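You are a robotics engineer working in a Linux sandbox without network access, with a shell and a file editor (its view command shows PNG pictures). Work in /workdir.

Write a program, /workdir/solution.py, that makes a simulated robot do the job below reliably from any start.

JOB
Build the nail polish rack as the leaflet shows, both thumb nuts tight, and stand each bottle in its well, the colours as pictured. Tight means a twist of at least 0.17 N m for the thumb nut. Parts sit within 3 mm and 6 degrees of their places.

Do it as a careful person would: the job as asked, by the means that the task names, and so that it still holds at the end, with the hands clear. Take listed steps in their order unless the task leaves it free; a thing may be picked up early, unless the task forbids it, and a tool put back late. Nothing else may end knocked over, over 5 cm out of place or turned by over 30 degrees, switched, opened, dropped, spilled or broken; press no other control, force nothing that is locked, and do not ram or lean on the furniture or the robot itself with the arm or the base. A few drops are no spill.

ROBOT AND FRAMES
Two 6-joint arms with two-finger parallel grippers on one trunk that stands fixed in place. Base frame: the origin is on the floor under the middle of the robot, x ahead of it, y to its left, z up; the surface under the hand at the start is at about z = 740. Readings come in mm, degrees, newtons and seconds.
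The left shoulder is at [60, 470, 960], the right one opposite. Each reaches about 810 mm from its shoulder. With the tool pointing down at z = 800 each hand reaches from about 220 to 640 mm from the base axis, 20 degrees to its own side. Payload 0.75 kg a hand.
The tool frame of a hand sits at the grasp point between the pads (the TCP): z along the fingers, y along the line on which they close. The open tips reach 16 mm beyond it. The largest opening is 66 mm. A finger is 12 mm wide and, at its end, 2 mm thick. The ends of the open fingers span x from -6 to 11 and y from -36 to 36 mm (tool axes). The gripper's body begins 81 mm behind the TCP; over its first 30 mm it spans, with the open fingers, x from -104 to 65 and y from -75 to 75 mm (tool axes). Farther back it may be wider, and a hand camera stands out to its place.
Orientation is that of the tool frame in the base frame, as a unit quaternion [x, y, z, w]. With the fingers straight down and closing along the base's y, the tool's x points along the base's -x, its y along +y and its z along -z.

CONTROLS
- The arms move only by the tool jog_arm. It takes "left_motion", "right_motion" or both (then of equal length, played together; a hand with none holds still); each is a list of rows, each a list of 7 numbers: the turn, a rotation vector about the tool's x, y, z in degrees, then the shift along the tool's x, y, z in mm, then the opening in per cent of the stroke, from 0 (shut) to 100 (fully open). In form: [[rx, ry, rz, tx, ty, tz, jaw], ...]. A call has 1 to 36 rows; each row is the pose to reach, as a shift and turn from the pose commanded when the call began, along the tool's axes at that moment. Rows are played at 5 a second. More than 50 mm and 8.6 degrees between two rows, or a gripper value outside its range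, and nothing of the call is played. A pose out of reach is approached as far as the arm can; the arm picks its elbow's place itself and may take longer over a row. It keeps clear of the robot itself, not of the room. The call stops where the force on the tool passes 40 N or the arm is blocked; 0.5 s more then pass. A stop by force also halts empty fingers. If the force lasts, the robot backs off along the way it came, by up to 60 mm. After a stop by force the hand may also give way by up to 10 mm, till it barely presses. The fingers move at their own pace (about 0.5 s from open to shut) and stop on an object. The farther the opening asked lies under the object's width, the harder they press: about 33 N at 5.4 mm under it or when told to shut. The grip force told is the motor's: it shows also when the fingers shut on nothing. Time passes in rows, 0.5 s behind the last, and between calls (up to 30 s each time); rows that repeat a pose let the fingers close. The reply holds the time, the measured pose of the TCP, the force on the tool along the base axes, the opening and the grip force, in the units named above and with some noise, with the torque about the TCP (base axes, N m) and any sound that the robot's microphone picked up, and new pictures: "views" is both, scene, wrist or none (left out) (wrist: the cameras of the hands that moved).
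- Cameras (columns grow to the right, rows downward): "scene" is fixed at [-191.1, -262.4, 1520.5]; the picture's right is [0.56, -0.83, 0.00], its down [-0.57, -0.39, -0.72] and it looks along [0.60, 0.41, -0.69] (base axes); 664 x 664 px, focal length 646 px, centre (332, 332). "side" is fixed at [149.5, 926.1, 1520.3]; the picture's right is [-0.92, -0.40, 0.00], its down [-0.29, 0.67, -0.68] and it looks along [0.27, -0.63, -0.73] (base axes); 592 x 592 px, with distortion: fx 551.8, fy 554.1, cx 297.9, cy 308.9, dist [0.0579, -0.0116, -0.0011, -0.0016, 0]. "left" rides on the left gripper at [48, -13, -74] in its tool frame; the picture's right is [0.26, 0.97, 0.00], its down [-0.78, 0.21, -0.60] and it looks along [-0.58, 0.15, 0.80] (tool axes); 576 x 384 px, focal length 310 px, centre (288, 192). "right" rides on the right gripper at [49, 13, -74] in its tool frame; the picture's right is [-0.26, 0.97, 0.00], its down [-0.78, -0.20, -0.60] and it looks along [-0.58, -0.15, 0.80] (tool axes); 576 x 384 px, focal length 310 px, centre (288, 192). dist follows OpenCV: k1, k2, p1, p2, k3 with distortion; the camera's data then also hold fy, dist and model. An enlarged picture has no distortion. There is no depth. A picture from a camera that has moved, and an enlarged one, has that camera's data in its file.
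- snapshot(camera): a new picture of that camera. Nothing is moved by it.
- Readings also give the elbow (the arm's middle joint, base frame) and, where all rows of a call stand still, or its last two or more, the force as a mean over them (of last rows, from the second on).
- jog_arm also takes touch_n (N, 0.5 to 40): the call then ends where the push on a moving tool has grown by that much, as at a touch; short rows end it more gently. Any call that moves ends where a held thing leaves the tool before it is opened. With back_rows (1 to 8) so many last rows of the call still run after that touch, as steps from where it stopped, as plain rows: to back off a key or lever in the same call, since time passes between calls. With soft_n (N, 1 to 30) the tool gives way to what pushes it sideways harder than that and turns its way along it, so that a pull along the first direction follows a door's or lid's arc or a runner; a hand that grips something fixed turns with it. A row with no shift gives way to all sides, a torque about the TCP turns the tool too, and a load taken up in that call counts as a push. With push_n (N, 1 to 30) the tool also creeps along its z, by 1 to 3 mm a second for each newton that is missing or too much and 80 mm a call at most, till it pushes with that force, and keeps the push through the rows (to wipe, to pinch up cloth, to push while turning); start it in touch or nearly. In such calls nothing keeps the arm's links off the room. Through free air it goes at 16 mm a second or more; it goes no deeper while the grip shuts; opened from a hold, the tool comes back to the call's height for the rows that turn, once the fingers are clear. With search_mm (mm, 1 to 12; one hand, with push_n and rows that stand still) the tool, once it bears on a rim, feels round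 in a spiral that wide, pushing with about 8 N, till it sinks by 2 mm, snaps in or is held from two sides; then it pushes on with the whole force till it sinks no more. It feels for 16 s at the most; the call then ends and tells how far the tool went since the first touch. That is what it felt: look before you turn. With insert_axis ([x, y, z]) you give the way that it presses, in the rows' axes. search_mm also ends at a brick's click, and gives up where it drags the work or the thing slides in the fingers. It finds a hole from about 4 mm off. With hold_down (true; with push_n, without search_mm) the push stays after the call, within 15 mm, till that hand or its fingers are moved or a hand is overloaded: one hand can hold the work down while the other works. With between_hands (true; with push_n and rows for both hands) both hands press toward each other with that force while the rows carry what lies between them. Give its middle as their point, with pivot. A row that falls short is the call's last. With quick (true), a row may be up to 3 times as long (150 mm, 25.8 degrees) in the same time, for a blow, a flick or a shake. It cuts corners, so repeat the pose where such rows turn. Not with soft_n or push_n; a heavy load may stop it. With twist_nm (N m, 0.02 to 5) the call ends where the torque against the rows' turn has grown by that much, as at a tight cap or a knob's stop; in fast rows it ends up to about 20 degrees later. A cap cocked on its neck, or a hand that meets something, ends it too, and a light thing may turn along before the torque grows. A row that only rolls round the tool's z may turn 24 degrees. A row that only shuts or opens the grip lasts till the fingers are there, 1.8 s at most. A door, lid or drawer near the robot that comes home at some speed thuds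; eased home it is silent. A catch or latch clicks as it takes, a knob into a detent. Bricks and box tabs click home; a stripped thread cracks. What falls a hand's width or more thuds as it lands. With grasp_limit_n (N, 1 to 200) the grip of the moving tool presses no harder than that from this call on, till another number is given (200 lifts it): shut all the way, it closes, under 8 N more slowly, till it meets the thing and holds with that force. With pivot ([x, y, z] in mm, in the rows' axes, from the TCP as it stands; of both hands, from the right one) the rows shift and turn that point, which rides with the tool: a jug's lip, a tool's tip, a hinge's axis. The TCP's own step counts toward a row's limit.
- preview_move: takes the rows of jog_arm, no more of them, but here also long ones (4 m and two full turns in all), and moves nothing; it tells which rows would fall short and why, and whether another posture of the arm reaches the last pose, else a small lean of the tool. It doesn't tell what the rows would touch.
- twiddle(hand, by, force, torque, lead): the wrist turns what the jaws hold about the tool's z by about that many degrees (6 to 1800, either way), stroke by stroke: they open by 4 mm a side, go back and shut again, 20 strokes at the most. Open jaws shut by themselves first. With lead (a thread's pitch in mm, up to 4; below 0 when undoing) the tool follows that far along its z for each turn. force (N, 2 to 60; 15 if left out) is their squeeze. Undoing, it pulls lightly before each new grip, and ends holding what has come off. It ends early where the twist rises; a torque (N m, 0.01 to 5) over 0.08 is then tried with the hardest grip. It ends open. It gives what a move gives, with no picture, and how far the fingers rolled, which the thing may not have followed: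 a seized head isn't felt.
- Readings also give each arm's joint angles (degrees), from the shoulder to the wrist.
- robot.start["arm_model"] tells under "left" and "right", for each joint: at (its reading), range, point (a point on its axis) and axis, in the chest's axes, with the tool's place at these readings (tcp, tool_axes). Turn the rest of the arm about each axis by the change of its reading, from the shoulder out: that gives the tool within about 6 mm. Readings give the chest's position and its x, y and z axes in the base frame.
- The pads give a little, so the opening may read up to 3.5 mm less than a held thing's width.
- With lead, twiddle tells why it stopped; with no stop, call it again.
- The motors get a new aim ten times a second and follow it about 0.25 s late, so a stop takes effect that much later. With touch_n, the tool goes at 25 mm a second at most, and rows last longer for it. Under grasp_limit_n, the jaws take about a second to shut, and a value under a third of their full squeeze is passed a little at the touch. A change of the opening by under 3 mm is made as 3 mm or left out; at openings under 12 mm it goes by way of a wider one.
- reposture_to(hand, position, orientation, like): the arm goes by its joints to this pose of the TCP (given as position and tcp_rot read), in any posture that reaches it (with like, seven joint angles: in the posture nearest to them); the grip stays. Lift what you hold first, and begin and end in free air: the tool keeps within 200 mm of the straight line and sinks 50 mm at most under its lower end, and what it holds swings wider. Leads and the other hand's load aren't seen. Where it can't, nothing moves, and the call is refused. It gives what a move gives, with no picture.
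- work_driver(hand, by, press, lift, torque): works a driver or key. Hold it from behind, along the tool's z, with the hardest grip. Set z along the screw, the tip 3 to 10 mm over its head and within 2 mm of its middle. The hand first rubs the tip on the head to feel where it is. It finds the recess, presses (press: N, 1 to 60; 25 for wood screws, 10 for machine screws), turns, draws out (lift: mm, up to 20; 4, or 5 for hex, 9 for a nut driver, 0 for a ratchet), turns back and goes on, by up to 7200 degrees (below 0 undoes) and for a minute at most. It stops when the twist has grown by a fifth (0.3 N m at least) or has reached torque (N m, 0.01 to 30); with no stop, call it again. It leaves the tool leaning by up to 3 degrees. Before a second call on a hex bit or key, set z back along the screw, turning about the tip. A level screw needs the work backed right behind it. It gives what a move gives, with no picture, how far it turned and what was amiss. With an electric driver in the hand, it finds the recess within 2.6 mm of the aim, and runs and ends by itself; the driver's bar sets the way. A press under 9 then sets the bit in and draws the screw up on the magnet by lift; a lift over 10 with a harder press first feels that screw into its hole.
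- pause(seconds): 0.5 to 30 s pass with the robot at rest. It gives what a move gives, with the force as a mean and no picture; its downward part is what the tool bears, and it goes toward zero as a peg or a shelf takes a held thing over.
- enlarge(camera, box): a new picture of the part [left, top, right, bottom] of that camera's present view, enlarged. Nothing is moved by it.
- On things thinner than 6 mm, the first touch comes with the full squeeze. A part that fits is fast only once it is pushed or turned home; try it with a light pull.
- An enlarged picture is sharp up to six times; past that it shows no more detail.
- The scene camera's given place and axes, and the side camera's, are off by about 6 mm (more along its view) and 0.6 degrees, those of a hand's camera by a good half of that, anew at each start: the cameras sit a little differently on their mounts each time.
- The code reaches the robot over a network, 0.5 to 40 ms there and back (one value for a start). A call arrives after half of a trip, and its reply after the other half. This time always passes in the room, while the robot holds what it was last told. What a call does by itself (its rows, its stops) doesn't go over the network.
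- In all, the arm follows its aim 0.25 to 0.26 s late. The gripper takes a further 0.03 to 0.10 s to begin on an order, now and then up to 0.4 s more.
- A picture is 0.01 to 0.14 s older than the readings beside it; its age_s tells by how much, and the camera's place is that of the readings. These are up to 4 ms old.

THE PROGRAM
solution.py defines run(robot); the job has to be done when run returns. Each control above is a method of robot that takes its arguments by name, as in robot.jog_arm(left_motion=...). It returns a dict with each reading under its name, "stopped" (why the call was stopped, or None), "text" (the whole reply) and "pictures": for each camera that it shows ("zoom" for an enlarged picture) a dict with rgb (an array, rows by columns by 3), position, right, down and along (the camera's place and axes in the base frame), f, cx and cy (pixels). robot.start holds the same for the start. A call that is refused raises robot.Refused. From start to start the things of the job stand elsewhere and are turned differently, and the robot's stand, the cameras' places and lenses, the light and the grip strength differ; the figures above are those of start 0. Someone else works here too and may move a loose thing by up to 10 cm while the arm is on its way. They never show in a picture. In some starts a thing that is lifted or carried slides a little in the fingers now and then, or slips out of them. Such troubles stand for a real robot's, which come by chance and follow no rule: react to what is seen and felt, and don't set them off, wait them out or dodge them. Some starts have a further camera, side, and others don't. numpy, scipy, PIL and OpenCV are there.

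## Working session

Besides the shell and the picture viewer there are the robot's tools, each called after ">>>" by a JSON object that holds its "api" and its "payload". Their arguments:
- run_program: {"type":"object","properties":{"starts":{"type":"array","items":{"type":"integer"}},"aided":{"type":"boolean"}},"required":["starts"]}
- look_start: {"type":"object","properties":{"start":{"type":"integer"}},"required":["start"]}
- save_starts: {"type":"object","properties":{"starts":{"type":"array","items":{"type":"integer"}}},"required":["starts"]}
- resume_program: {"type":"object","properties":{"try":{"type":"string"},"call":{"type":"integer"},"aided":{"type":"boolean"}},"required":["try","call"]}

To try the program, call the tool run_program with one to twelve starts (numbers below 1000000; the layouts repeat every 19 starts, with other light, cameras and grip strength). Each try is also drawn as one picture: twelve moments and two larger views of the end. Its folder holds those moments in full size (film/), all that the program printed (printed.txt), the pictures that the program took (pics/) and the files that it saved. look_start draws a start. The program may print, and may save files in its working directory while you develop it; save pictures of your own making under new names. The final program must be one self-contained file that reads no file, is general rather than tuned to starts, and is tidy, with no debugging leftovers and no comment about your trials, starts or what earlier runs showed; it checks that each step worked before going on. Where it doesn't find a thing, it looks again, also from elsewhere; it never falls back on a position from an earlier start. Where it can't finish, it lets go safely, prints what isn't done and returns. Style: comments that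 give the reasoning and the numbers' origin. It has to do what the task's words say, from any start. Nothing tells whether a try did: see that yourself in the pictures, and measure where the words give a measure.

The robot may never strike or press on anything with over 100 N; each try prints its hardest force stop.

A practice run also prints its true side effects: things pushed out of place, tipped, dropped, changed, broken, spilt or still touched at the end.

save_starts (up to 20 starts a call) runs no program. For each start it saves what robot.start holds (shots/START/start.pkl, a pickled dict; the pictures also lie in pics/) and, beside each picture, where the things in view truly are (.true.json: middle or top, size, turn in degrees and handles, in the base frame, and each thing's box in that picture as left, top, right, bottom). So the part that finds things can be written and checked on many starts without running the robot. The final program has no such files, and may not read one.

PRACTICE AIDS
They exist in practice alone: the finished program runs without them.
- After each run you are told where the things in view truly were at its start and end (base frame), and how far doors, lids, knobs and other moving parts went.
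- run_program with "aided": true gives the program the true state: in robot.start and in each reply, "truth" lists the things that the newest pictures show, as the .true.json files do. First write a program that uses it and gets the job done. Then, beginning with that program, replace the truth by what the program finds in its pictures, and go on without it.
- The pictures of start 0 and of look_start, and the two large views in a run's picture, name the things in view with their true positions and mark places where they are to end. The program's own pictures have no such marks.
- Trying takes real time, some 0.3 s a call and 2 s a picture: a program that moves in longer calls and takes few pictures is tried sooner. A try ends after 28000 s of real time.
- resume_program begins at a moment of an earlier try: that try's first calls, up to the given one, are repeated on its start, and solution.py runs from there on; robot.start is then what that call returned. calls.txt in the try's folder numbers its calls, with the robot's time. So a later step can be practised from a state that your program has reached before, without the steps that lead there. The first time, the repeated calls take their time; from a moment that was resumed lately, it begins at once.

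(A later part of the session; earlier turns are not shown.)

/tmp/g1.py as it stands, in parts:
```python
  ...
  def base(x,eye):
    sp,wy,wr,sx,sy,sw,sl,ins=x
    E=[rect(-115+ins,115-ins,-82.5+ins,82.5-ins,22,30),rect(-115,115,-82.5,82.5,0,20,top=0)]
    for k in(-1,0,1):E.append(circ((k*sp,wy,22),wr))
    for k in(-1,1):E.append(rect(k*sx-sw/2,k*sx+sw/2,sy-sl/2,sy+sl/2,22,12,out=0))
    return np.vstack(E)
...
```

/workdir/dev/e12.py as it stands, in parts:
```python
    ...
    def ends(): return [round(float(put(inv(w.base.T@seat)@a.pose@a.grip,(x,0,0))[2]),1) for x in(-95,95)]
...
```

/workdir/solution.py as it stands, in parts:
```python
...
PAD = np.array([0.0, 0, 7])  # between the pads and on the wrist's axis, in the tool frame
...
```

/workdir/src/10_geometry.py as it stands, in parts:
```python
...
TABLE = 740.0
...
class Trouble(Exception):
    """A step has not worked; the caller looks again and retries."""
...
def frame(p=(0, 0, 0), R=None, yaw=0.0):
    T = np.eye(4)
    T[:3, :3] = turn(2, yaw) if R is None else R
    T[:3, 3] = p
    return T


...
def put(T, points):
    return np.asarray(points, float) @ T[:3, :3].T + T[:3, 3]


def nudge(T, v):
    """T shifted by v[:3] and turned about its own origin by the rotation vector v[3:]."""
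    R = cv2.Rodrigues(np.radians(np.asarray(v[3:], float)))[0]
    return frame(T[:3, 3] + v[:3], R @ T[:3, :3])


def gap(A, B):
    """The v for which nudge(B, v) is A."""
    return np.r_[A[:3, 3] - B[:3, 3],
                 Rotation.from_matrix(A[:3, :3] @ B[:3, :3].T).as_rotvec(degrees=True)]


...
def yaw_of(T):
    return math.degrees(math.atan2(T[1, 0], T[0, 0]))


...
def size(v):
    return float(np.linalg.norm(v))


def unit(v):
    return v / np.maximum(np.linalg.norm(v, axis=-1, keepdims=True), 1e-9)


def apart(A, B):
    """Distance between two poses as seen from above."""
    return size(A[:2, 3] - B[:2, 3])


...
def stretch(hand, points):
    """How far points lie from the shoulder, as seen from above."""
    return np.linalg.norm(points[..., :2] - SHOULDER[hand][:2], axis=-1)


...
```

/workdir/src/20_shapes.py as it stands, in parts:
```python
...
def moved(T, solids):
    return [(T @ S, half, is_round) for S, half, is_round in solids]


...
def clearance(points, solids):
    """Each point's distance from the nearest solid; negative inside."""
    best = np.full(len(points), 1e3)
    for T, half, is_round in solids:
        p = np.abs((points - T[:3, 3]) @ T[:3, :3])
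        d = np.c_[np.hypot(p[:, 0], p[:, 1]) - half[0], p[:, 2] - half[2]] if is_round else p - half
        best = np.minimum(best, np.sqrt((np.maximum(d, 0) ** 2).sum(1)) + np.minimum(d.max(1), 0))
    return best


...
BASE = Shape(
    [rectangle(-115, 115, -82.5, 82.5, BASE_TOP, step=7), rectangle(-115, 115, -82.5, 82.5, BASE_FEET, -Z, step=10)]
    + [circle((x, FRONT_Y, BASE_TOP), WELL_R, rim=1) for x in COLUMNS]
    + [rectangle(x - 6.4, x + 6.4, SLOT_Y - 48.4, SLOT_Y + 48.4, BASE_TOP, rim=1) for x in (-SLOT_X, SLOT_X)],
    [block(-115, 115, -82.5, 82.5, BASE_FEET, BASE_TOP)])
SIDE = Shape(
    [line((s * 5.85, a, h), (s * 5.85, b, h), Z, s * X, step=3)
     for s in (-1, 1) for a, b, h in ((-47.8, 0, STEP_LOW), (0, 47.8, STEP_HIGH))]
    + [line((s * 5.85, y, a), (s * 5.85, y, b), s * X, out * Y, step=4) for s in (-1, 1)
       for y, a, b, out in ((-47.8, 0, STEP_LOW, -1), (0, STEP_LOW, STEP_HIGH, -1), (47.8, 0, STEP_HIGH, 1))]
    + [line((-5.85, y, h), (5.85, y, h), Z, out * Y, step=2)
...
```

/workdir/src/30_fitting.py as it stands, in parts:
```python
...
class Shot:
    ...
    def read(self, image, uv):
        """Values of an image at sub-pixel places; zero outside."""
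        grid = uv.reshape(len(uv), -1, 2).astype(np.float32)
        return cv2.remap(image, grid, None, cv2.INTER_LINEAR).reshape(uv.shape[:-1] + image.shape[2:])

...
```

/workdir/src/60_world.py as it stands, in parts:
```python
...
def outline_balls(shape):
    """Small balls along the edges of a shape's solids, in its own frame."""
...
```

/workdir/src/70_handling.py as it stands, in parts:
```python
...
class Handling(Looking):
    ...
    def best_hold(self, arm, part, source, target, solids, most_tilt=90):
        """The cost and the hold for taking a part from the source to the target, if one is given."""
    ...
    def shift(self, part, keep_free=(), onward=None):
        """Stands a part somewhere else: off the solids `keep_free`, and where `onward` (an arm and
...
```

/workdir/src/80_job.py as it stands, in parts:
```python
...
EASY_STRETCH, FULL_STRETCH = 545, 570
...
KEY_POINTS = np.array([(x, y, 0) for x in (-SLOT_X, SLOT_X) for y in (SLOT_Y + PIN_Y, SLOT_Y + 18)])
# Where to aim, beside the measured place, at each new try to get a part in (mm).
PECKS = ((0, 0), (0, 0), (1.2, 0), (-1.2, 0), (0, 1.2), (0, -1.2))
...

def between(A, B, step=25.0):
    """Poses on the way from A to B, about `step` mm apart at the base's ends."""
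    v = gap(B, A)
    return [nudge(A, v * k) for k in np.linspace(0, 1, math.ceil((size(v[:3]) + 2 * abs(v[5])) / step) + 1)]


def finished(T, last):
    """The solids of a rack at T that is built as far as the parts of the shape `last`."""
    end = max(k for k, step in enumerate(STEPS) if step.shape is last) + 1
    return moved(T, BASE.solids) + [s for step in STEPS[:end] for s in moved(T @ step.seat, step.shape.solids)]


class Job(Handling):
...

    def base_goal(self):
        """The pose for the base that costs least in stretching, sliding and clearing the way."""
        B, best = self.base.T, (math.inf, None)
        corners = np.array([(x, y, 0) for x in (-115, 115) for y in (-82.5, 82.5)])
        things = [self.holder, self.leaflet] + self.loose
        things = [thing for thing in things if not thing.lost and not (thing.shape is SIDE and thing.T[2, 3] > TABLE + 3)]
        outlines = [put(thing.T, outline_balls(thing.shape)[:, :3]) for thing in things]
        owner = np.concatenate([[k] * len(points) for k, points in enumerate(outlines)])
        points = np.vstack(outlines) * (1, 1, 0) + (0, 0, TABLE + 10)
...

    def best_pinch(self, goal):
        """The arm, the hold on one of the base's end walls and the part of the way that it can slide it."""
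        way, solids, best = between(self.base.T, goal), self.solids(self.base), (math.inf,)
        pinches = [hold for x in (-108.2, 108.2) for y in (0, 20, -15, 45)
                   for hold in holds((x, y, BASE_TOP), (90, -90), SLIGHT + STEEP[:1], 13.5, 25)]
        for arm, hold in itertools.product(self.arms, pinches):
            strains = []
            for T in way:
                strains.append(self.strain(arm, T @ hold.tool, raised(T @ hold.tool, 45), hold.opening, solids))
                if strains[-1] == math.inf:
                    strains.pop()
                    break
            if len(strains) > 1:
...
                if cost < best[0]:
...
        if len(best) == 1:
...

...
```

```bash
                # Pulled by its leading end the base follows; pushed, it tends to swing out.
                lead = put(way[0] @ hold.tool, PAD)[:2] - way[0][:2, 3]
                cost = (100 * (len(way) - len(strains)) + max(strains) + abs(hold.tilt) / 2
                        - 20 * unit(lead) @ unit(goal[:2, 3] - way[0][:2, 3]))
                if cost < best[0]:
                    best = cost, arm, hold, way[len(strains) - 1]
        if len(best) == 1:
            raise Trouble('the base cannot be taken hold of')
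        return best[1:]

    def slide_base(self, goal):
        """Slides the base by the wall beside a slot. It is too heavy to lift by one end, and it lags
        and turns in the fingers, so the camera steers it."""
        arm, hold, goal = self.best_pinch(goal)
        arm.jaw = hold.opening
        self.go(arm, raised(self.base.T @ hold.tool, 45))
        self.see_rack_or_fail(arm.shot())
        tool = self.base.T @ hold.tool @ frame(-2.5 * X)  # the blades lie beside the wrist's axis
        arm.glide(raised(tool, 16), 12)
        arm.settle(raised(tool, 16), PAD, 1.0, 1.5)
        arm.glide(tool, 6)
        arm.set_jaw(0)
        if abs(arm.opening - hold.width) > 2.5:
            raise Trouble('the fingers have missed the wall of the base')
        self.touched, wall = True, inv(arm.pose) @ self.base.T
        for arm_ in self.arms:
            arm_.practised = False
        pad = put(inv(wall), PAD)
        for _ in range(12):
            ahead = between(self.base.T, goal, 45)[1]
            lag = np.clip(wrap(yaw_of(arm.pose @ wall) - yaw_of(self.base.T)), -10, 10)
            ahead = ahead @ frame(pad, yaw=lag) @ frame(-pad)
            lead = 3 * unit(put(ahead, pad) - put(arm.pose, PAD)) * (1, 1, 0)
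            arm.glide(nudge(ahead @ inv(wall), np.r_[lead, 0, 0, 0]), 6, hold=3, free=False)
            guess = upright(arm.pose @ wall @ frame(pad, yaw=-lag) @ frame(-pad), TABLE)
            shot = arm.shot()
            starts = [guess @ frame(pad, yaw=angle) @ frame(-pad) for angle in (0, 4, -4, 9, -9)]
            found = max((fit(shot, BASE, T, (4, 4, 0.5, 0.3, 0.3, 4), self.solids(self.base), 5) for T in starts),
                        key=lambda found: found.count)
            self.move_rack(upright(found.T, TABLE) if found.good(0.6, 20) else guess)
            print('slide', gap(goal, self.base.T)[[0, 1, 5]], lag, found.share, found.count, arm.opening, arm.reading('contact_force'))
            if size(put(goal, pad) - put(self.base.T, pad)) < 6 or not found.good(0.6, 20):
                break
        arm.relax()
        arm.set_jaw(hold.opening)
        arm.glide(raised(arm.pose, 45), 10, hold=0, free=False)
        shot = self.look(arm, self.base.T[:3, 3], 960)
        self.base.lost = not (shot and self.see_rack(shot, 20, LOOSE))

    def place_base(self):
        for _ in range(5):
            self.find_lost()
            if stretch('left', put(self.base.T, KEY_POINTS)).max() < FULL_STRETCH:
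                return self.clear_for(self.base.T)
            goal = self.base_goal()
            self.clear_for(goal)
            self.slide_base(goal)
        raise Trouble('the base does not come within reach')

    # ---- steps 2 to 8: one part after the other

    def see_rack_or_fail(self, shot):
        if not (self.see_rack(shot) or self.see_rack(shot, 20, LOOSE)):
            self.base.lost = True
            raise Trouble('the rack is not where it was')

    def fetch(self, step):
        """Returns the arm that holds the part for a step, in a way that lets it put the part in."""
        for _ in range(4):
            self.find_lost()
            target, most = self.base.T @ step.seat, MOST_TILT[step.shape]
            for arm in self.arms:
                if arm.load:
                    tool = inv(arm.grip)
                    if (arm.load.name == step.name and -tool[2, 2] > math.cos(math.radians(most + 8))
                            and self.best_drop(arm, arm.load, tool, arm.width, target, self.solids())[0] < math.inf):
                        return arm
                    self.put_aside(arm)
            parts = [part for part in self.loose if part.name == step.name]
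            options = [(*self.best_hold(arm, part, part.T, target, self.solids(part), most), arm, part)
                       for part in parts for arm in self.arms]
            _, hold, arm, part = min(options, key=lambda option: option[0])
            if hold is None:
                self.bring_nearer(parts, target)
                continue
            if not arm.practised:
                self.study_rack(arm)
            self.pick(arm, part, hold)
            return arm
        raise Trouble(f'the {step.name} cannot be got into a hand')

    def bring_nearer(self, parts, target):
        """Stands one of the parts where an arm can take it to the target, or takes a neighbour away from it."""
        for taker in sorted(self.arms, key=lambda arm: stretch(arm.hand, target[:3, 3])):
            for part in sorted(parts, key=lambda part: stretch(taker.hand, part.T[:3, 3])):
                if self.shift(part, onward=(taker, target)):
                    return
        for part in parts:
            for other in sorted(self.loose, key=lambda other: apart(other.T, part.T))[1:4]:
                solids, room = self.solids(part, other), [post(*part.T[:2, 3], 130, TABLE, TABLE + 12)]
                if any(self.best_hold(arm, part, part.T, None, solids)[1] for arm in self.arms) and self.shift(other, room):
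                    return
        raise Trouble(f'the {parts[0].name} is out of reach')

    def height_in_hand(self, arm, seat):
        """How far the load's highest end is above its seat."""
        ends = {TIER: [(-SLOT_X, 0, 0), (SLOT_X, 0, 0)], SIDE: [(0, -44, 0), (0, 44, 0)]}.get(arm.load.shape, [(0, 0, 0)])
        return put(inv(self.base.T @ seat) @ arm.pose @ arm.grip, ends)[:, 2].max()

    def enter_straight(self, arm, S, rise):
        """Hovers over the place, trims the aim there, and lowers the load over the pins or into the hole."""
        foot, is_tier = arm.grip[:3, 3], arm.load.shape is TIER
        touching = raised(S @ inv(arm.grip), rise)
        arm.glide(raised(touching, 4), 6)
        arm.settle(touching, foot, 0.45, 0.2 if is_tier else 4, hover=4)
        arm.land(foot, S[2, 3] + rise - 6.5, rock=1.2 * is_tier)

    def enter_by_corner(self, arm, S, rise):
        """A side fits its slot with 0.5 mm to spare. Tipped, its lowest corner finds the slot from
        2 mm off; it is then drawn into the slot's corner and righted there."""
        sx, sy = np.sign(put(inv(S), SHOULDER[arm.hand])[:2])
        corner = np.array([6 * sx, 48 * sy, 0])

        def tool(inside_x, inside_y, height, along, across):
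            place = (sx * (6.4 - inside_x), sy * (48.4 - inside_y), rise + height)
            return S @ frame(place, turn(0, -sy * along) @ turn(1, sx * across)) @ frame(-corner) @ inv(arm.grip)

        arm.glide(tool(2.2, 3, 5, 4, 6), 8)
        arm.settle(tool(2.2, 3, 5, 4, 6), put(arm.grip, corner), 0.8, 0.5)
        for pose in ((2.2, 3, -5, 4, 6), (-1.2, -1.2, -6, 4, 6), (-0.3, -1.2, -7, 4, 0), (0, -0.8, -9, 0, 0)):
            arm.glide(tool(*pose), 3, hold=1, free=False)

    def insert(self, arm, step):
        """Gets the load into its seat, or a nut onto its stud, and leaves the fingers shut on it."""
        part = arm.load
        # How far above its seat the part first touches the rack.
        rise = {SIDE: BASE_TOP - SLOT_FLOOR, BOTTLE: WELL_DEPTH, NUT: STUD_TOP - STEP_HIGH - TIER_TOP,
                TIER: PIN_TOP - STEP_LOW if step.seat is LOWER_TIER else STUD_TOP - STEP_HIGH}[part.shape]
        seat = inv(self.base.T) @ self.best_drop(arm, part, inv(arm.grip), arm.width, self.base.T @ step.seat,
                                                 self.solids())[1]
        # The lower tier passes the sides' upper steps with 2 mm to spare, so it comes from the front.
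        aside = frame((0, -8 * (step.seat is LOWER_TIER), rise + 25))
        for peck in PECKS:
            self.go(arm, self.base.T @ aside @ seat @ inv(arm.grip))
            shot = arm.shot()
            self.measure_grip(shot)
            self.see_rack_or_fail(shot)
            S = self.base.T @ frame((*peck, 0)) @ seat
            self.touched = True
            (self.enter_by_corner if part.shape is SIDE else self.enter_straight)(arm, S, rise)
            self.measure_grip(arm.shot())
            print('entered', part.name, gap(arm.pose @ arm.grip, self.base.T @ seat), round(self.height_in_hand(arm, seat) - rise, 1), arm.reading('contact_force'))
            if self.height_in_hand(arm, seat) < rise - 2:
                if part.shape is NUT:
                    return seat
                arm.glide(raised(S @ inv(arm.grip), -6), 4, free=False)
                print('home', round(self.height_in_hand(arm, seat), 1), arm.reading('contact_force'))
                if self.height_in_hand(arm, seat) < 3:
                    return seat
            arm.glide(raised(arm.pose, rise + 10 - put(inv(S) @ arm.pose, arm.grip[:3, 3])[2]), 4, free=False)
        self.put_aside(arm)
        raise Trouble(f'the {part.name} does not go in')

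    def tighten(self, arm, nut):
        """Spins a nut down in strokes, then turns it slowly till the twist is reached."""
        def regrip():
            arm.set_jaw(34)
            arm.roll(-150 - arm.rolled, 23)
            arm.sync()
            # The fingertips, 16 mm beyond the TCP, stay 4 mm over the tier.
            arm.settle(frame(nut.T[:3, 3] + 20 * Z, down(yaw_of(arm.pose) + 180)), PAD, 0.8, 5)
            arm.set_jaw(0)
            if abs(arm.opening - 23.7) > 2:
                raise Trouble('the fingers have missed the nut')

        def meets(angle, step, twist):
            stopped = arm.roll(angle, step, twist_nm=twist)
            if stopped and 'torque' not in stopped:
                raise Trouble(f'the {arm.hand} arm was stopped: {stopped}')
            print('stroke', twist, round(arm.rolled), arm.reading('ft_torque'), bool(stopped))
            return bool(stopped)

        twists = list(TWISTS)
        for _ in range(14):  # 6 mm of thread with a pitch of 1 mm take 7 or 8 strokes
            regrip()
            if meets(300, 18, 0.08):
                regrip()
                if meets(70, 2, twists[0]):
                    break
                twists = twists[1:] or twists
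        else:
            raise Trouble('the nut does not get tight')
        arm.relax()
        arm.set_jaw(38)
        arm.glide(self.lifted(arm, arm.pose, nut.T[2, 3] + 55), 10, hold=3, free=False)

    def misfit(self, shots, part):
        """How far (mm) a built part is seen from its seat, or None if the pictures don't show the seat."""
        others = self.in_the_way(part)
        views = best_views(shots, part.shape, part.T, others)
        fits = [fit(view, part.shape, part.T, (1.5, 1.5, 3, 1.5, 1.5, 1.5), others, 5) for view in views]
        print('misfit', part.name, [(round(f.share, 2), f.count, gap(f.T, part.T)) for f in fits])
        if not fits:
            return None
        return min(size(gap(f.T, part.T)[:3]) if f.good(0.5, 15) else math.inf for f in fits)

    def do(self, step):
        part = next((part for part in self.built if size((part.seat - step.seat)[:3, 3]) < 1), None)
        if part is None:
            arm = self.fetch(step)
            part, seat = arm.load, self.insert(arm, step)
            if part.shape is NUT:
                arm.roll(150 - arm.rolled, 14)
                arm.load = arm.grip = None
            else:
                self.let_go(arm)
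            part.seat, part.T = seat, self.base.T @ seat
        else:
            arm = self.left
        if part.shape is NUT:
            self.tighten(arm, part)
        shot = arm.shot()
        self.see_rack(shot)
        self.misfit([shot], part)

    def attempt(self, action, *arguments):
        for _ in range(6):
            try:
                return action(*arguments)
            except Trouble as trouble:
                print(f'{self.last["time"]:.0f} s: {trouble}')
                with contextlib.suppress(Trouble):
                    self.get_clear()
        raise Trouble('too many tries')

    def build(self):
        self.attempt(self.survey)
        self.attempt(self.place_base)
        for step in STEPS:
            self.attempt(self.do, step)
        for arm in self.arms:
            self.park(arm)
EOF
sed -i 's/^import copy$/import contextlib\nimport copy/' src/10_geometry.py
python3 - <<'EOF'
p='/workdir/src/50_arm.py';s=open(p).read()
s=s.replace("        self.load = None             # the thing","        self.practised = False       # calibrated on the rack where that now stands\n        self.load = None             # the thing")
open(p,'w').write(s)
EOF
cat > dev/plan.py <<'EOF'
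# kinematic dry run of the planners on the true layouts
exec(open('/workdir/dev/lib.py').read());sys.path.insert(0,'/workdir/dev');from lay import truth
import time
EDGE={4:222,12:222};LEAF={3:(735,128,-3),4:(707,122,-10),7:(718,-40,1.5),8:(756,124,4),12:(623,58,1.5),14:(741,60,-10)}
class Dry(Job):
    def __init__(s,L,rng=None):
        st=pickle.load(open('/workdir/shots/0/start.pkl','rb'));Job.__init__(s,type('R',(),{'start':st}));s.log=[];tr=truth(L)
        for t in tr:
            n={'rack base':'base','stepped rack side':'side','rack tier':'tier'}.get(t['name'],t['name'].replace('nail polish','bottle'))
            next(x for x in s.things if x.name==n and x.lost).found(frame((*t['centre'][:2],t['foot_top_z'][0]),yaw=t['yaw']))
        sd=s.parts[:2];s.holder.found(frame((*((sd[0].T+sd[1].T)/2)[:2,3],740),sd[0].T[:3,:3]))
        pts=np.vstack([put(t.T,outline_balls(t.shape)[:,:3]) for t in s.things if not t.lost])
        s.table=moved(frame((EDGE.get(L,min(262,pts[:,0].min()-5)),50,740)),[block(0,900,-650,720,-1e3,1e3)])
        x,y,a=LEAF.get(L,(pts[abs(pts[:,1]-50)<230,0].max()+35,50,0));s.leaflet.found(frame((x,y,740),yaw=a))
        for a in s.arms: a.practised=True
        s.B0=s.base.T
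    def pick(s,arm,part,hold): arm.load,arm.grip,arm.width=part,inv(hold.tool),hold.width;s.log.append(f'{arm.hand[0].upper()}{part.name[:3]}{hold.tilt or ""}')
    def put_down(s,arm,place): arm.load.T=s.best_drop(arm,arm.load,inv(arm.grip),arm.width,place,s.solids())[1];arm.load=arm.grip=None;s.log[-1]+=f'>({place[0,3]:.0f},{place[1,3]:.0f})'
    def slide_base(s,goal):
        arm,hold,g=s.best_pinch(goal);s.log.append(f'SLIDE{arm.hand[0]}{hold.tilt}({g[0,3]:.0f},{g[1,3]:.0f},{wrap(yaw_of(g)-yaw_of(s.base.T)):.0f};{apart(g,s.base.T):.0f})');s.move_rack(g)
    def do(s,step):
        arm=s.fetch(step);p=arm.load;p.seat=step.seat;p.T=s.base.T@p.seat;arm.load=arm.grip=None
    def find_lost(s): pass
if __name__=='__main__':
  for L in map(int,sys.argv[1:]):
    t=time.time();j=Dry(L)
    try:
        j.place_base()
        for st in STEPS: j.do(st)
    except Trouble as e: j.log.append('FAIL '+str(e))
    print(L,f'{time.time()-t:.0f}s',round(stretch('left',put(j.base.T,KEY_POINTS)).max()),len(j.log),*j.log,flush=True)
EOF
(python3 dev/plan.py 0 1 2 3 4 5 6 7 8 9 > /tmp/p1.txt 2>&1 & python3 dev/plan.py 10 11 12 13 14 15 16 17 18 > /tmp/p2.txt 2>&1; wait); cat /tmp/p1.txt /tmp/p2.txt
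```

```text
0 8s 547 16 Lsid Lsid Ltie Ltie Lthu Lthu20>(398,172) Lthu Rblu10 Rpur20 Lbla30 Rora Ryel Rgre10 Rred Rpin Lwhi10
1 29s 563 18 Lsid Lsid Ltie Ltie Lthu Lthu Lblu Rpur>(268,-25) Lpur Rbla>(268,-25) Lbla Rora30 Ryel30 Rgre>(268,-25) Lgre Rred10 Rpin20 Lwhi
2 37s 546 24 SLIDEl0(420,140,0;46) Lsid Lsid Ltie Ltie Lthu-10>(528,310) Lthu Lthu20>(538,295) Lthu Rblu30 Rpur>(282,15) Lpur Rbla>(282,15) Lbla Rora>(282,15) Lora Lyel Lgre10 Rred>(285,-12) Lred Rpin>(285,-12) Lpin Rwhi20>(285,-10) Lwhi
3 17s 546 20 Lblu>(442,508) Lthu>(338,258) SLIDEl0(360,90,0;157) Lsid Lsid Ltie Ltie Lthu Lthu Lblu Rpur20 Lbla30 Rora30 Lyel20 Rgre>(312,-90) Lgre10 Rred20 Rpin30 Rwhi>(312,-90) Lwhi10
4 28s 539 22 Lwhi>(402,395) SLIDEl0(400,200,0;243) Lsid Lsid Ltie Ltie Lthu Lthu Rblu20>(272,-2) Lblu Lpur Rbla>(272,-2) Lbla Lora Ryel>(272,-2) Lyel Rgre>(272,-2) Lgre Lred Rpin>(272,-5) Lpin Lwhi
5 28s 543 19 Rbla>(310,-222) Lthu>(358,285) SLIDEl0(310,110,0;94) Lsid Lsid Ltie Ltie Lthu Lthu Rblu>(205,-35) Lblu Rpur-30 Rbla20 Lora Ryel20 Rgre10 Rred20 Rpin10 Rwhi
6 16s 540 18 SLIDEl0(350,90,0;95) Lsid Lsid Ltie Ltie Lthu Lthu Rblu Rpur20 Lbla20 Rora10 Ryel-30 Rgre38>(312,-90) Lgre10 Rred20 Rpin30 Rwhi10>(312,-90) Lwhi10
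7 1s 767 1 FAIL there is no place for the base within reach
8 11s 541 21 SLIDEl0(350,140,0;120) Lsid Lsid10 Ltie Ltie Lthu Lthu-20>(410,315) Lthu Lblu38>(498,210) Lblu Rpur30>(312,-38) Lpur Rbla30 Rora10>(312,-38) Lora Ryel30 Rgre20 Rred>(312,-38) Lred Rpin20 Lwhi10
9 2s 711 1 FAIL there is no place for the base within reach
10 2s 677 1 FAIL there is no place for the base within reach
11 2s 751 1 FAIL there is no place for the base within reach
12 3s 619 1 FAIL there is no place for the base within reach
13 30s 543 18 Rthu>(450,-362) SLIDEl0(310,110,0;134) Lsid Lsid Ltie Ltie Lthu Rthu Rblu>(225,-70) Lblu Rpur30 Rbla20 Lora20 Ryel20 Rgre10 Rred20 Rpin10 Rwhi
14 4s 762 1 FAIL there is no place for the base within reach
15 3s 694 1 FAIL there is no place for the base within reach
16 2s 676 1 FAIL there is no place for the base within reach
17 3s 688 1 FAIL there is no place for the base within reach
18 2s 746 1 FAIL there is no place for the base within reach
```

```bash
cd /workdir; cat > dev/sub.py <<'EOF'
def sub(p,*pairs):
    p='/workdir/src/'+p;s=open(p).read()
    for a,b in pairs:
        assert s.count(a)==1,(p,a,s.count(a));s=s.replace(a,b)
    open(p,'w').write(s)
def cut(p,a,b,new):
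    p='/workdir/src/'+p;s=open(p).read();assert s.count(a)==1,(a,s.count(a));i=s.index(a);j=s.index(b,i+1) if b else len(s)
    open(p,'w').write(s[:i]+new+s[j:])
EOF
python3 - <<'EOF'
exec(open('/workdir/dev/sub.py').read())
cut('80_job.py','def between(','def finished','''def way_through(*poses):
    """Poses along straight legs through the given ones, some 25 mm apart at the base's ends."""
    way = [poses[0]]
    for A, B in itertools.pairwise(poses):
        v = gap(B, A)
        way += [nudge(A, v * k) for k in np.linspace(0, 1, round((size(v[:3]) + 2 * abs(v[5])) / 25) + 1)[1:]]
    return way


''')
cut('80_job.py','    def base_goal','    def best_pinch','''    def way_for_base(self):
        """The way to a place for the base that costs least in stretching, sliding and clearing up."""
        B, best = self.base.T, (math.inf, None)
        corners = np.array([(x, y, 0) for x in (-115, 115) for y in (-82.5, 82.5)])
        things = [self.holder, self.leaflet] + [part for part in self.loose if part.shape is not SIDE]
        outlines = [put(thing.T, outline_balls(thing.shape)[:, :3]) for thing in things]
        outlines = [points[points[:, 2] < TABLE + 6] + 10 * Z for points in outlines]
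        points, firsts = np.vstack(outlines), np.cumsum([0] + [len(points) for points in outlines[:-1]])

        def gaps(way):
            return np.minimum.reduceat(clearance(points, [s for T in way for s in moved(T, BASE.solids)]), firsts)

        wanted, options = np.minimum(gaps([B]) - 3, SLIDING_ROOM), []
        for x, y, angle in itertools.product(range(260, 520, 10), range(-40, 330, 10), (0, 12, -12, 25, -25, 40, -40)):
            T = frame((x, y, TABLE), yaw=yaw_of(B) + angle)
            far = stretch('left', put(T, KEY_POINTS)).max()
            if far < FULL_STRETCH - 8 and clearance(put(T, corners), self.table).max() < 0:
                # In handlings of a part; the farther from the right arm, the more bottles have to be passed over.
                options.append((max(0, far - EASY_STRETCH) / 12 + apart(T, B) / 200 + abs(angle) / 15
                                + stretch('right', T[:3, 3]) / 80, T))
        for cost, T in sorted(options, key=lambda option: option[0]):
            if cost > best[0]:
                break
            corner = frame((T[0, 3], B[1, 3], TABLE), T[:3, :3])
            for way, detour in ((way_through(B, T), 0), (way_through(B, corner, T), 0.3)):
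                hit = gaps(way) < wanted
                if not hit[:2].any() and cost + detour + hit.sum() < best[0]:
                    best = cost + detour + hit.sum(), way
        if best[1] is None:
            raise Trouble('there is no place for the base within reach')
        return best[1]

    def clear_for(self, way):
        """Moves the parts that lie in the base's way, or that the finished rack would shut in."""
        swept = [s for T in way for s in moved(T, BASE.solids)]
        for part in sorted(self.loose, key=lambda part: part.T[0, 3]):
            points = put(part.T, outline_balls(part.shape)[:, :3])
            in_way = clearance(points, swept).min() < min(SLIDING_ROOM, clearance(points, self.base.solids).min()) - 4
            rack = finished(way[-1], part.shape)
            solids = rack + self.holder.solids + self.leaflet.solids
            if in_way or all(self.best_hold(arm, part, part.T, None, solids)[1] is None for arm in self.arms):
                if not self.shift(part, swept + rack) and in_way:
                    raise Trouble(f'the {part.name} lies in the way of the base')

''')
sub('80_job.py',("def best_pinch(self, goal)","def best_pinch(self, way)"),
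("        way, solids, best = between(self.base.T, goal), self.solids(self.base), (math.inf,)","        solids, best = self.solids(self.base), (math.inf,)"),
("unit(goal[:2, 3] - way[0][:2, 3])","unit(way[-1][:2, 3] - way[0][:2, 3])"),
("way[len(strains) - 1]","way[:len(strains)]"),
("def slide_base(self, goal)","def slide_base(self, way)"),("arm, hold, goal = self.best_pinch(goal)","arm, hold, way = self.best_pinch(way)"),
("""        for _ in range(12):
            ahead = between(self.base.T, goal, 45)[1]
""","""        for ahead in way[2:-1:2] + way[-1:] * 2:
"""),
("            print('slide', gap(goal, self.base.T)","            print('slide', gap(way[-1], self.base.T)[[0, 1, 5]], (put(self.base.T, pad) - put(arm.pose, PAD))"),
(")[[0, 1, 5]], lag,","), lag,"),
("size(put(goal, pad) - put(self.base.T, pad)) < 6 or","size(put(way[-1], pad) - put(self.base.T, pad)) < 6 and abs(gap(way[-1], self.base.T)[5]) < 3 or"),
("""                return self.clear_for(self.base.T)
            goal = self.base_goal()
            self.clear_for(goal)
            self.slide_base(goal)
""","""                return self.clear_for([self.base.T])
            way = self.way_for_base()
            self.clear_for(way)
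            self.slide_base(way)
"""),
("# Where to aim,","SLIDING_ROOM = 20\n# Where to aim,"))
sub('20_shapes.py',('''    best = np.full(len(points), 1e3)
    for T, half, is_round in solids:
        p = np.abs((points - T[:3, 3]) @ T[:3, :3])
        d = np.c_[np.hypot(p[:, 0], p[:, 1]) - half[0], p[:, 2] - half[2]] if is_round else p - half
        best = np.minimum(best, np.sqrt((np.maximum(d, 0) ** 2).sum(1)) + np.minimum(d.max(1), 0))
''','''    best, columns = np.full(len(points), 1e3), np.ascontiguousarray(np.transpose(points))
    for T, half, is_round in solids:
        d = np.abs(T[:3, :3].T @ (columns - T[:3, 3:]))
        if is_round:
            d[0], d[1] = np.sqrt(d[0] ** 2 + d[1] ** 2), -1e3
        d -= half[:, None]
        best = np.minimum(best, np.sqrt((np.maximum(d, 0) ** 2).sum(0)) + np.minimum(d.max(0), 0))
'''))
p='/workdir/dev/plan.py';s=open(p).read();s=s.replace("arm,hold,g=s.best_pinch(goal);","arm,hold,g=s.best_pinch(goal);g=g[-1];");open(p,'w').write(s)
EOF
grep -n "print('slide" src/80_job.py
(python3 dev/plan.py 7 9 10 11 12 > /tmp/p1.txt 2>&1 & python3 dev/plan.py 14 15 16 17 18 > /tmp/p2.txt 2>&1; wait); cat /tmp/p1.txt /tmp/p2.txt
```

```text
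130:            print('slide', gap(way[-1], self.base.T)[[0, 1, 5]], (put(self.base.T, pad) - put(arm.pose, PAD)), lag, found.share, found.count, arm.opening, arm.reading('contact_force'))
7 19s 556 26 Rthu>(338,-215) Lthu>(408,420) Lred60>(432,492) SLIDEl0(390,150,12;225) Lsid Lsid10 Ltie Ltie Lthu Rthu>(310,-25) Lthu Rblu>(312,-25) Lblu Rpur-30 Rbla20 Rora>(312,-25) Lora Ryel20>(312,-25) Lyel Rgre>(312,-25) Lgre Lred Rpin10>(312,-25) Lpin Rwhi20>(312,-25) Lwhi
9 15s 546 22 Rpur>(462,-215) Lthu>(408,412) SLIDEl0(340,130,0;166) Lsid Lsid Ltie Ltie Lthu Lthu38>(545,320) Lthu Rblu>(282,-60) Lblu Rpur>(282,-60) Lpur Rbla-30 Rora>(282,-60) Lora Ryel-30 Rgre20 Rred30 Rpin20 Rwhi
10 19s 557 23 Rthu>(298,-88) SLIDEl0(360,130,-25;146) Lsid Lsid Ltie Ltie Lthu Rthu>(330,-38) Lthu Lblu30 Rpur20 Lbla Rora>(275,-8) Lora Lyel20 Rgre>(275,-8) Lgre Rred>(275,-8) Lred Rpin20>(275,-8) Lpin Rwhi20>(275,-8) Lwhi
11 16s 546 19 SLIDEl0(380,70,40;165) Lsid Lsid Ltie Ltie Lthu-20>(430,245) Lthu Rthu>(288,-55) Lthu Rblu30 Rpur-30 Rbla>(312,-78) Lbla10 Rora10 Ryel20 Rgre-30 Rred Rpin Rwhi20
12 3s 619 1 FAIL there is no place for the base within reach
14 35s 540 23 Lyel>(492,200) Ltie>(408,402) Rthu>(492,-200) Lthu>(335,258) SLIDEl10(350,90,0;256) Lsid20 Lsid-30>(568,450) Lsid Ltie Ltie Rthu Lthu Rblu Rpur20 Rbla30 Rora10 Lyel Rgre>(312,-90) Lgre10 Rred20 Rpin-30 Rwhi>(312,-90) Lwhi10
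15 20s 546 19 Lthu>(562,385) SLIDEl0(330,120,0;148) Lsid Lsid Ltie Ltie Lthu Lthu46>(468,372) Lthu Lblu20 Lpur30 Rbla20 Rora>(290,-60) Lora Ryel20 Rgre10 Rred30 Rpin20 Rwhi
16 28s 546 21 Lred>(505,452) Lgre>(368,640) Lpur>(568,500) SLIDEl10(330,120,0;157) Lsid Lsid Ltie Ltie Lthu Lthu10>(380,325) Lthu Rblu>(280,-58) Lblu Lpur Rbla20 Lora20 Ryel20 Lgre Lred Rpin20 Rwhi
17 6s 558 17 Lthu>(348,222) SLIDEl0(370,20,-25;91) Lsid Lsid Ltie Ltie Lthu Lthu Rblu Rpur10 Rbla20 Rora Ryel10 Rgre20 Rred Rpin20 Rwhi20
18 17s 541 15 Lthu>(375,315) Lthu>(418,375) Lwhi>(410,450) SLIDEl0(350,140,0;207) Lsid Lsid Ltie Ltie Lthu Lthu Rblu>(312,-38) Lblu Rpur>(312,-38) Lpur FAIL the black bottle is out of reach
```

```bash
cd /workdir; ls; wc -l src/*; cat dev/b.sh; cat dev/rec.py; cat dev/sub.py; cat dev/lib.py
```

```text
__pycache__
dev
pics
runs
shots
solution.py
src
start0
  162 src/10_geometry.py
  161 src/20_shapes.py
  168 src/30_fitting.py
  152 src/40_find.py
  228 src/50_arm.py
  230 src/60_world.py
  174 src/65_looking.py
  189 src/70_handling.py
  331 src/80_job.py
 1795 total
#!/bin/bash
cd /workdir; cat src/*.py dev/rec.py "$@" > solution.py; python3 -m py_compile solution.py

# ---- dev harness
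import pickle,time,traceback
class Rec:
    def __init__(s,robot): s.r=robot;s.start=robot.start;s.Refused=robot.Refused;s.log=[];s.add('start',{},robot.start)
    def add(s,n,a,r):
        d={k:v for k,v in r.items() if k!='pictures'};d['pics']={c:{k:v for k,v in p.items() if k!='rgb'} for c,p in r.get('pictures',{}).items()};s.log.append((n,a,d,None))
    def __getattr__(s,n):
        def f(**a):
            r=getattr(s.r,n)(**a);s.add(n,a,r);return r
        return f
def run(robot):
    np.set_printoptions(suppress=True,linewidth=200,precision=2)
    r=Rec(robot);t=time.time()
    try: main(r)
    except Exception: print(traceback.format_exc()[-1500:])
    finally: pickle.dump(r.log,open('log.pkl','wb'));print('real',round(time.time()-t),'sim',r.log[-1][2].get('time'),'calls',len(r.log))
def sub(p,*pairs):
    p='/workdir/src/'+p;s=open(p).read()
    for a,b in pairs:
        assert s.count(a)==1,(p,a,s.count(a));s=s.replace(a,b)
    open(p,'w').write(s)
def cut(p,a,b,new):
    p='/workdir/src/'+p;s=open(p).read();assert s.count(a)==1,(a,s.count(a));i=s.index(a);j=s.index(b,i+1) if b else len(s)
    open(p,'w').write(s[:i]+new+s[j:])
import glob,pickle,json,sys,os
from PIL import Image
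for f in sorted(glob.glob('/workdir/src/*.py')): exec(compile(open(f).read(),f,'exec'))
np.set_printoptions(suppress=True,linewidth=220,precision=2)
def rd(run): return pickle.load(open(f'/workdir/runs/{run}/log.pkl','rb'))
def readT(d,h): return frame(d[h+'_position'],Rotation.from_quat(d[h+'_tcp_rot']).as_matrix())
def camT(c):
    u,_,vt=np.linalg.svd(np.array([c['right'],c['down'],c['along']]).T);return frame(c['position'],u@vt)
def pic(f):
    j=json.load(open(f[:-4]+'.json'));j['rgb']=np.array(Image.open(f).convert('RGB'));return j
def draw(shot,items,z=1.5,gamma=.75,mask=True):
    im=((shot.rgb/255.)**gamma*255).astype(np.uint8)
    if mask: im[...,2][shot.free==0]=110
    im=cv2.resize(im,None,fx=z,fy=z,interpolation=cv2.INTER_CUBIC)
    for it in items:
        E=shot.visible(*it)
        if len(E)==0: continue
        uv,n,o,s=shot.find_edges(E,2)
        for p,ok in zip(uv,(abs(o)<1)&(s>3.5)):
            cv2.circle(im,tuple(int(a) for a in np.round(((p+.5)*z-.5)*8)),7,(0,255,0) if ok else (255,0,0),-1,cv2.LINE_AA,3)
    return im
def mont(ims,cols=2,out='/tmp/m.png'):
    w=max(i.shape[1] for i in ims);h=max(i.shape[0] for i in ims);W=np.zeros((h*((len(ims)+cols-1)//cols),w*cols,3),np.uint8)
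    for k,i in enumerate(ims): W[k//cols*h:k//cols*h+i.shape[0],k%cols*w:k%cols*w+i.shape[1]]=i
    Image.fromarray(W).save(out)
def shots_of(run,state,cam='left'):
    n,arms,th,rest=pickle.load(open('/workdir/runs/'+state,'rb'));A=arms[HANDS.index(cam)]
    log=rd(run);files=sorted(glob.glob(f'/workdir/runs/{run}/pics/*_{cam}.png'));out=[]
    ent=[];last=None
    for nme,a,d,_ in log:
        if cam+'_position' in d: last=d
        if nme=='snapshot' and a['camera']==cam: ent.append(last)
    for f,d in zip(files[-len(ent):],ent):
        arm=Arm.__new__(Arm);arm.hand=cam;arm.offsets=A['offsets'];arm.mount=A['mount'];arm.job=type('J',(),{'last':d})
        s=arm.shot(pic(f));s.file=f;out.append(s)
    return out,th
def survey(run,cal=True):
    D=pickle.load(open(f'/workdir/runs/{run}/survey.pkl','rb'));out=[]
    for d in D['data']:
        off,m,g=D['arms'][d['hand']];tool=tool_at(d['hand'],d['joints']+off*cal)
        s=Shot(d['pic'],tool@(m if cal else g));s.tool=tool;s.tag=d['tag'];s.hand=d['hand'];s.truth=d['truth']
        for h in finger_hulls(d['opening']): s.cover(put(tool,h),2)
        out.append(s)
    return out,D
```

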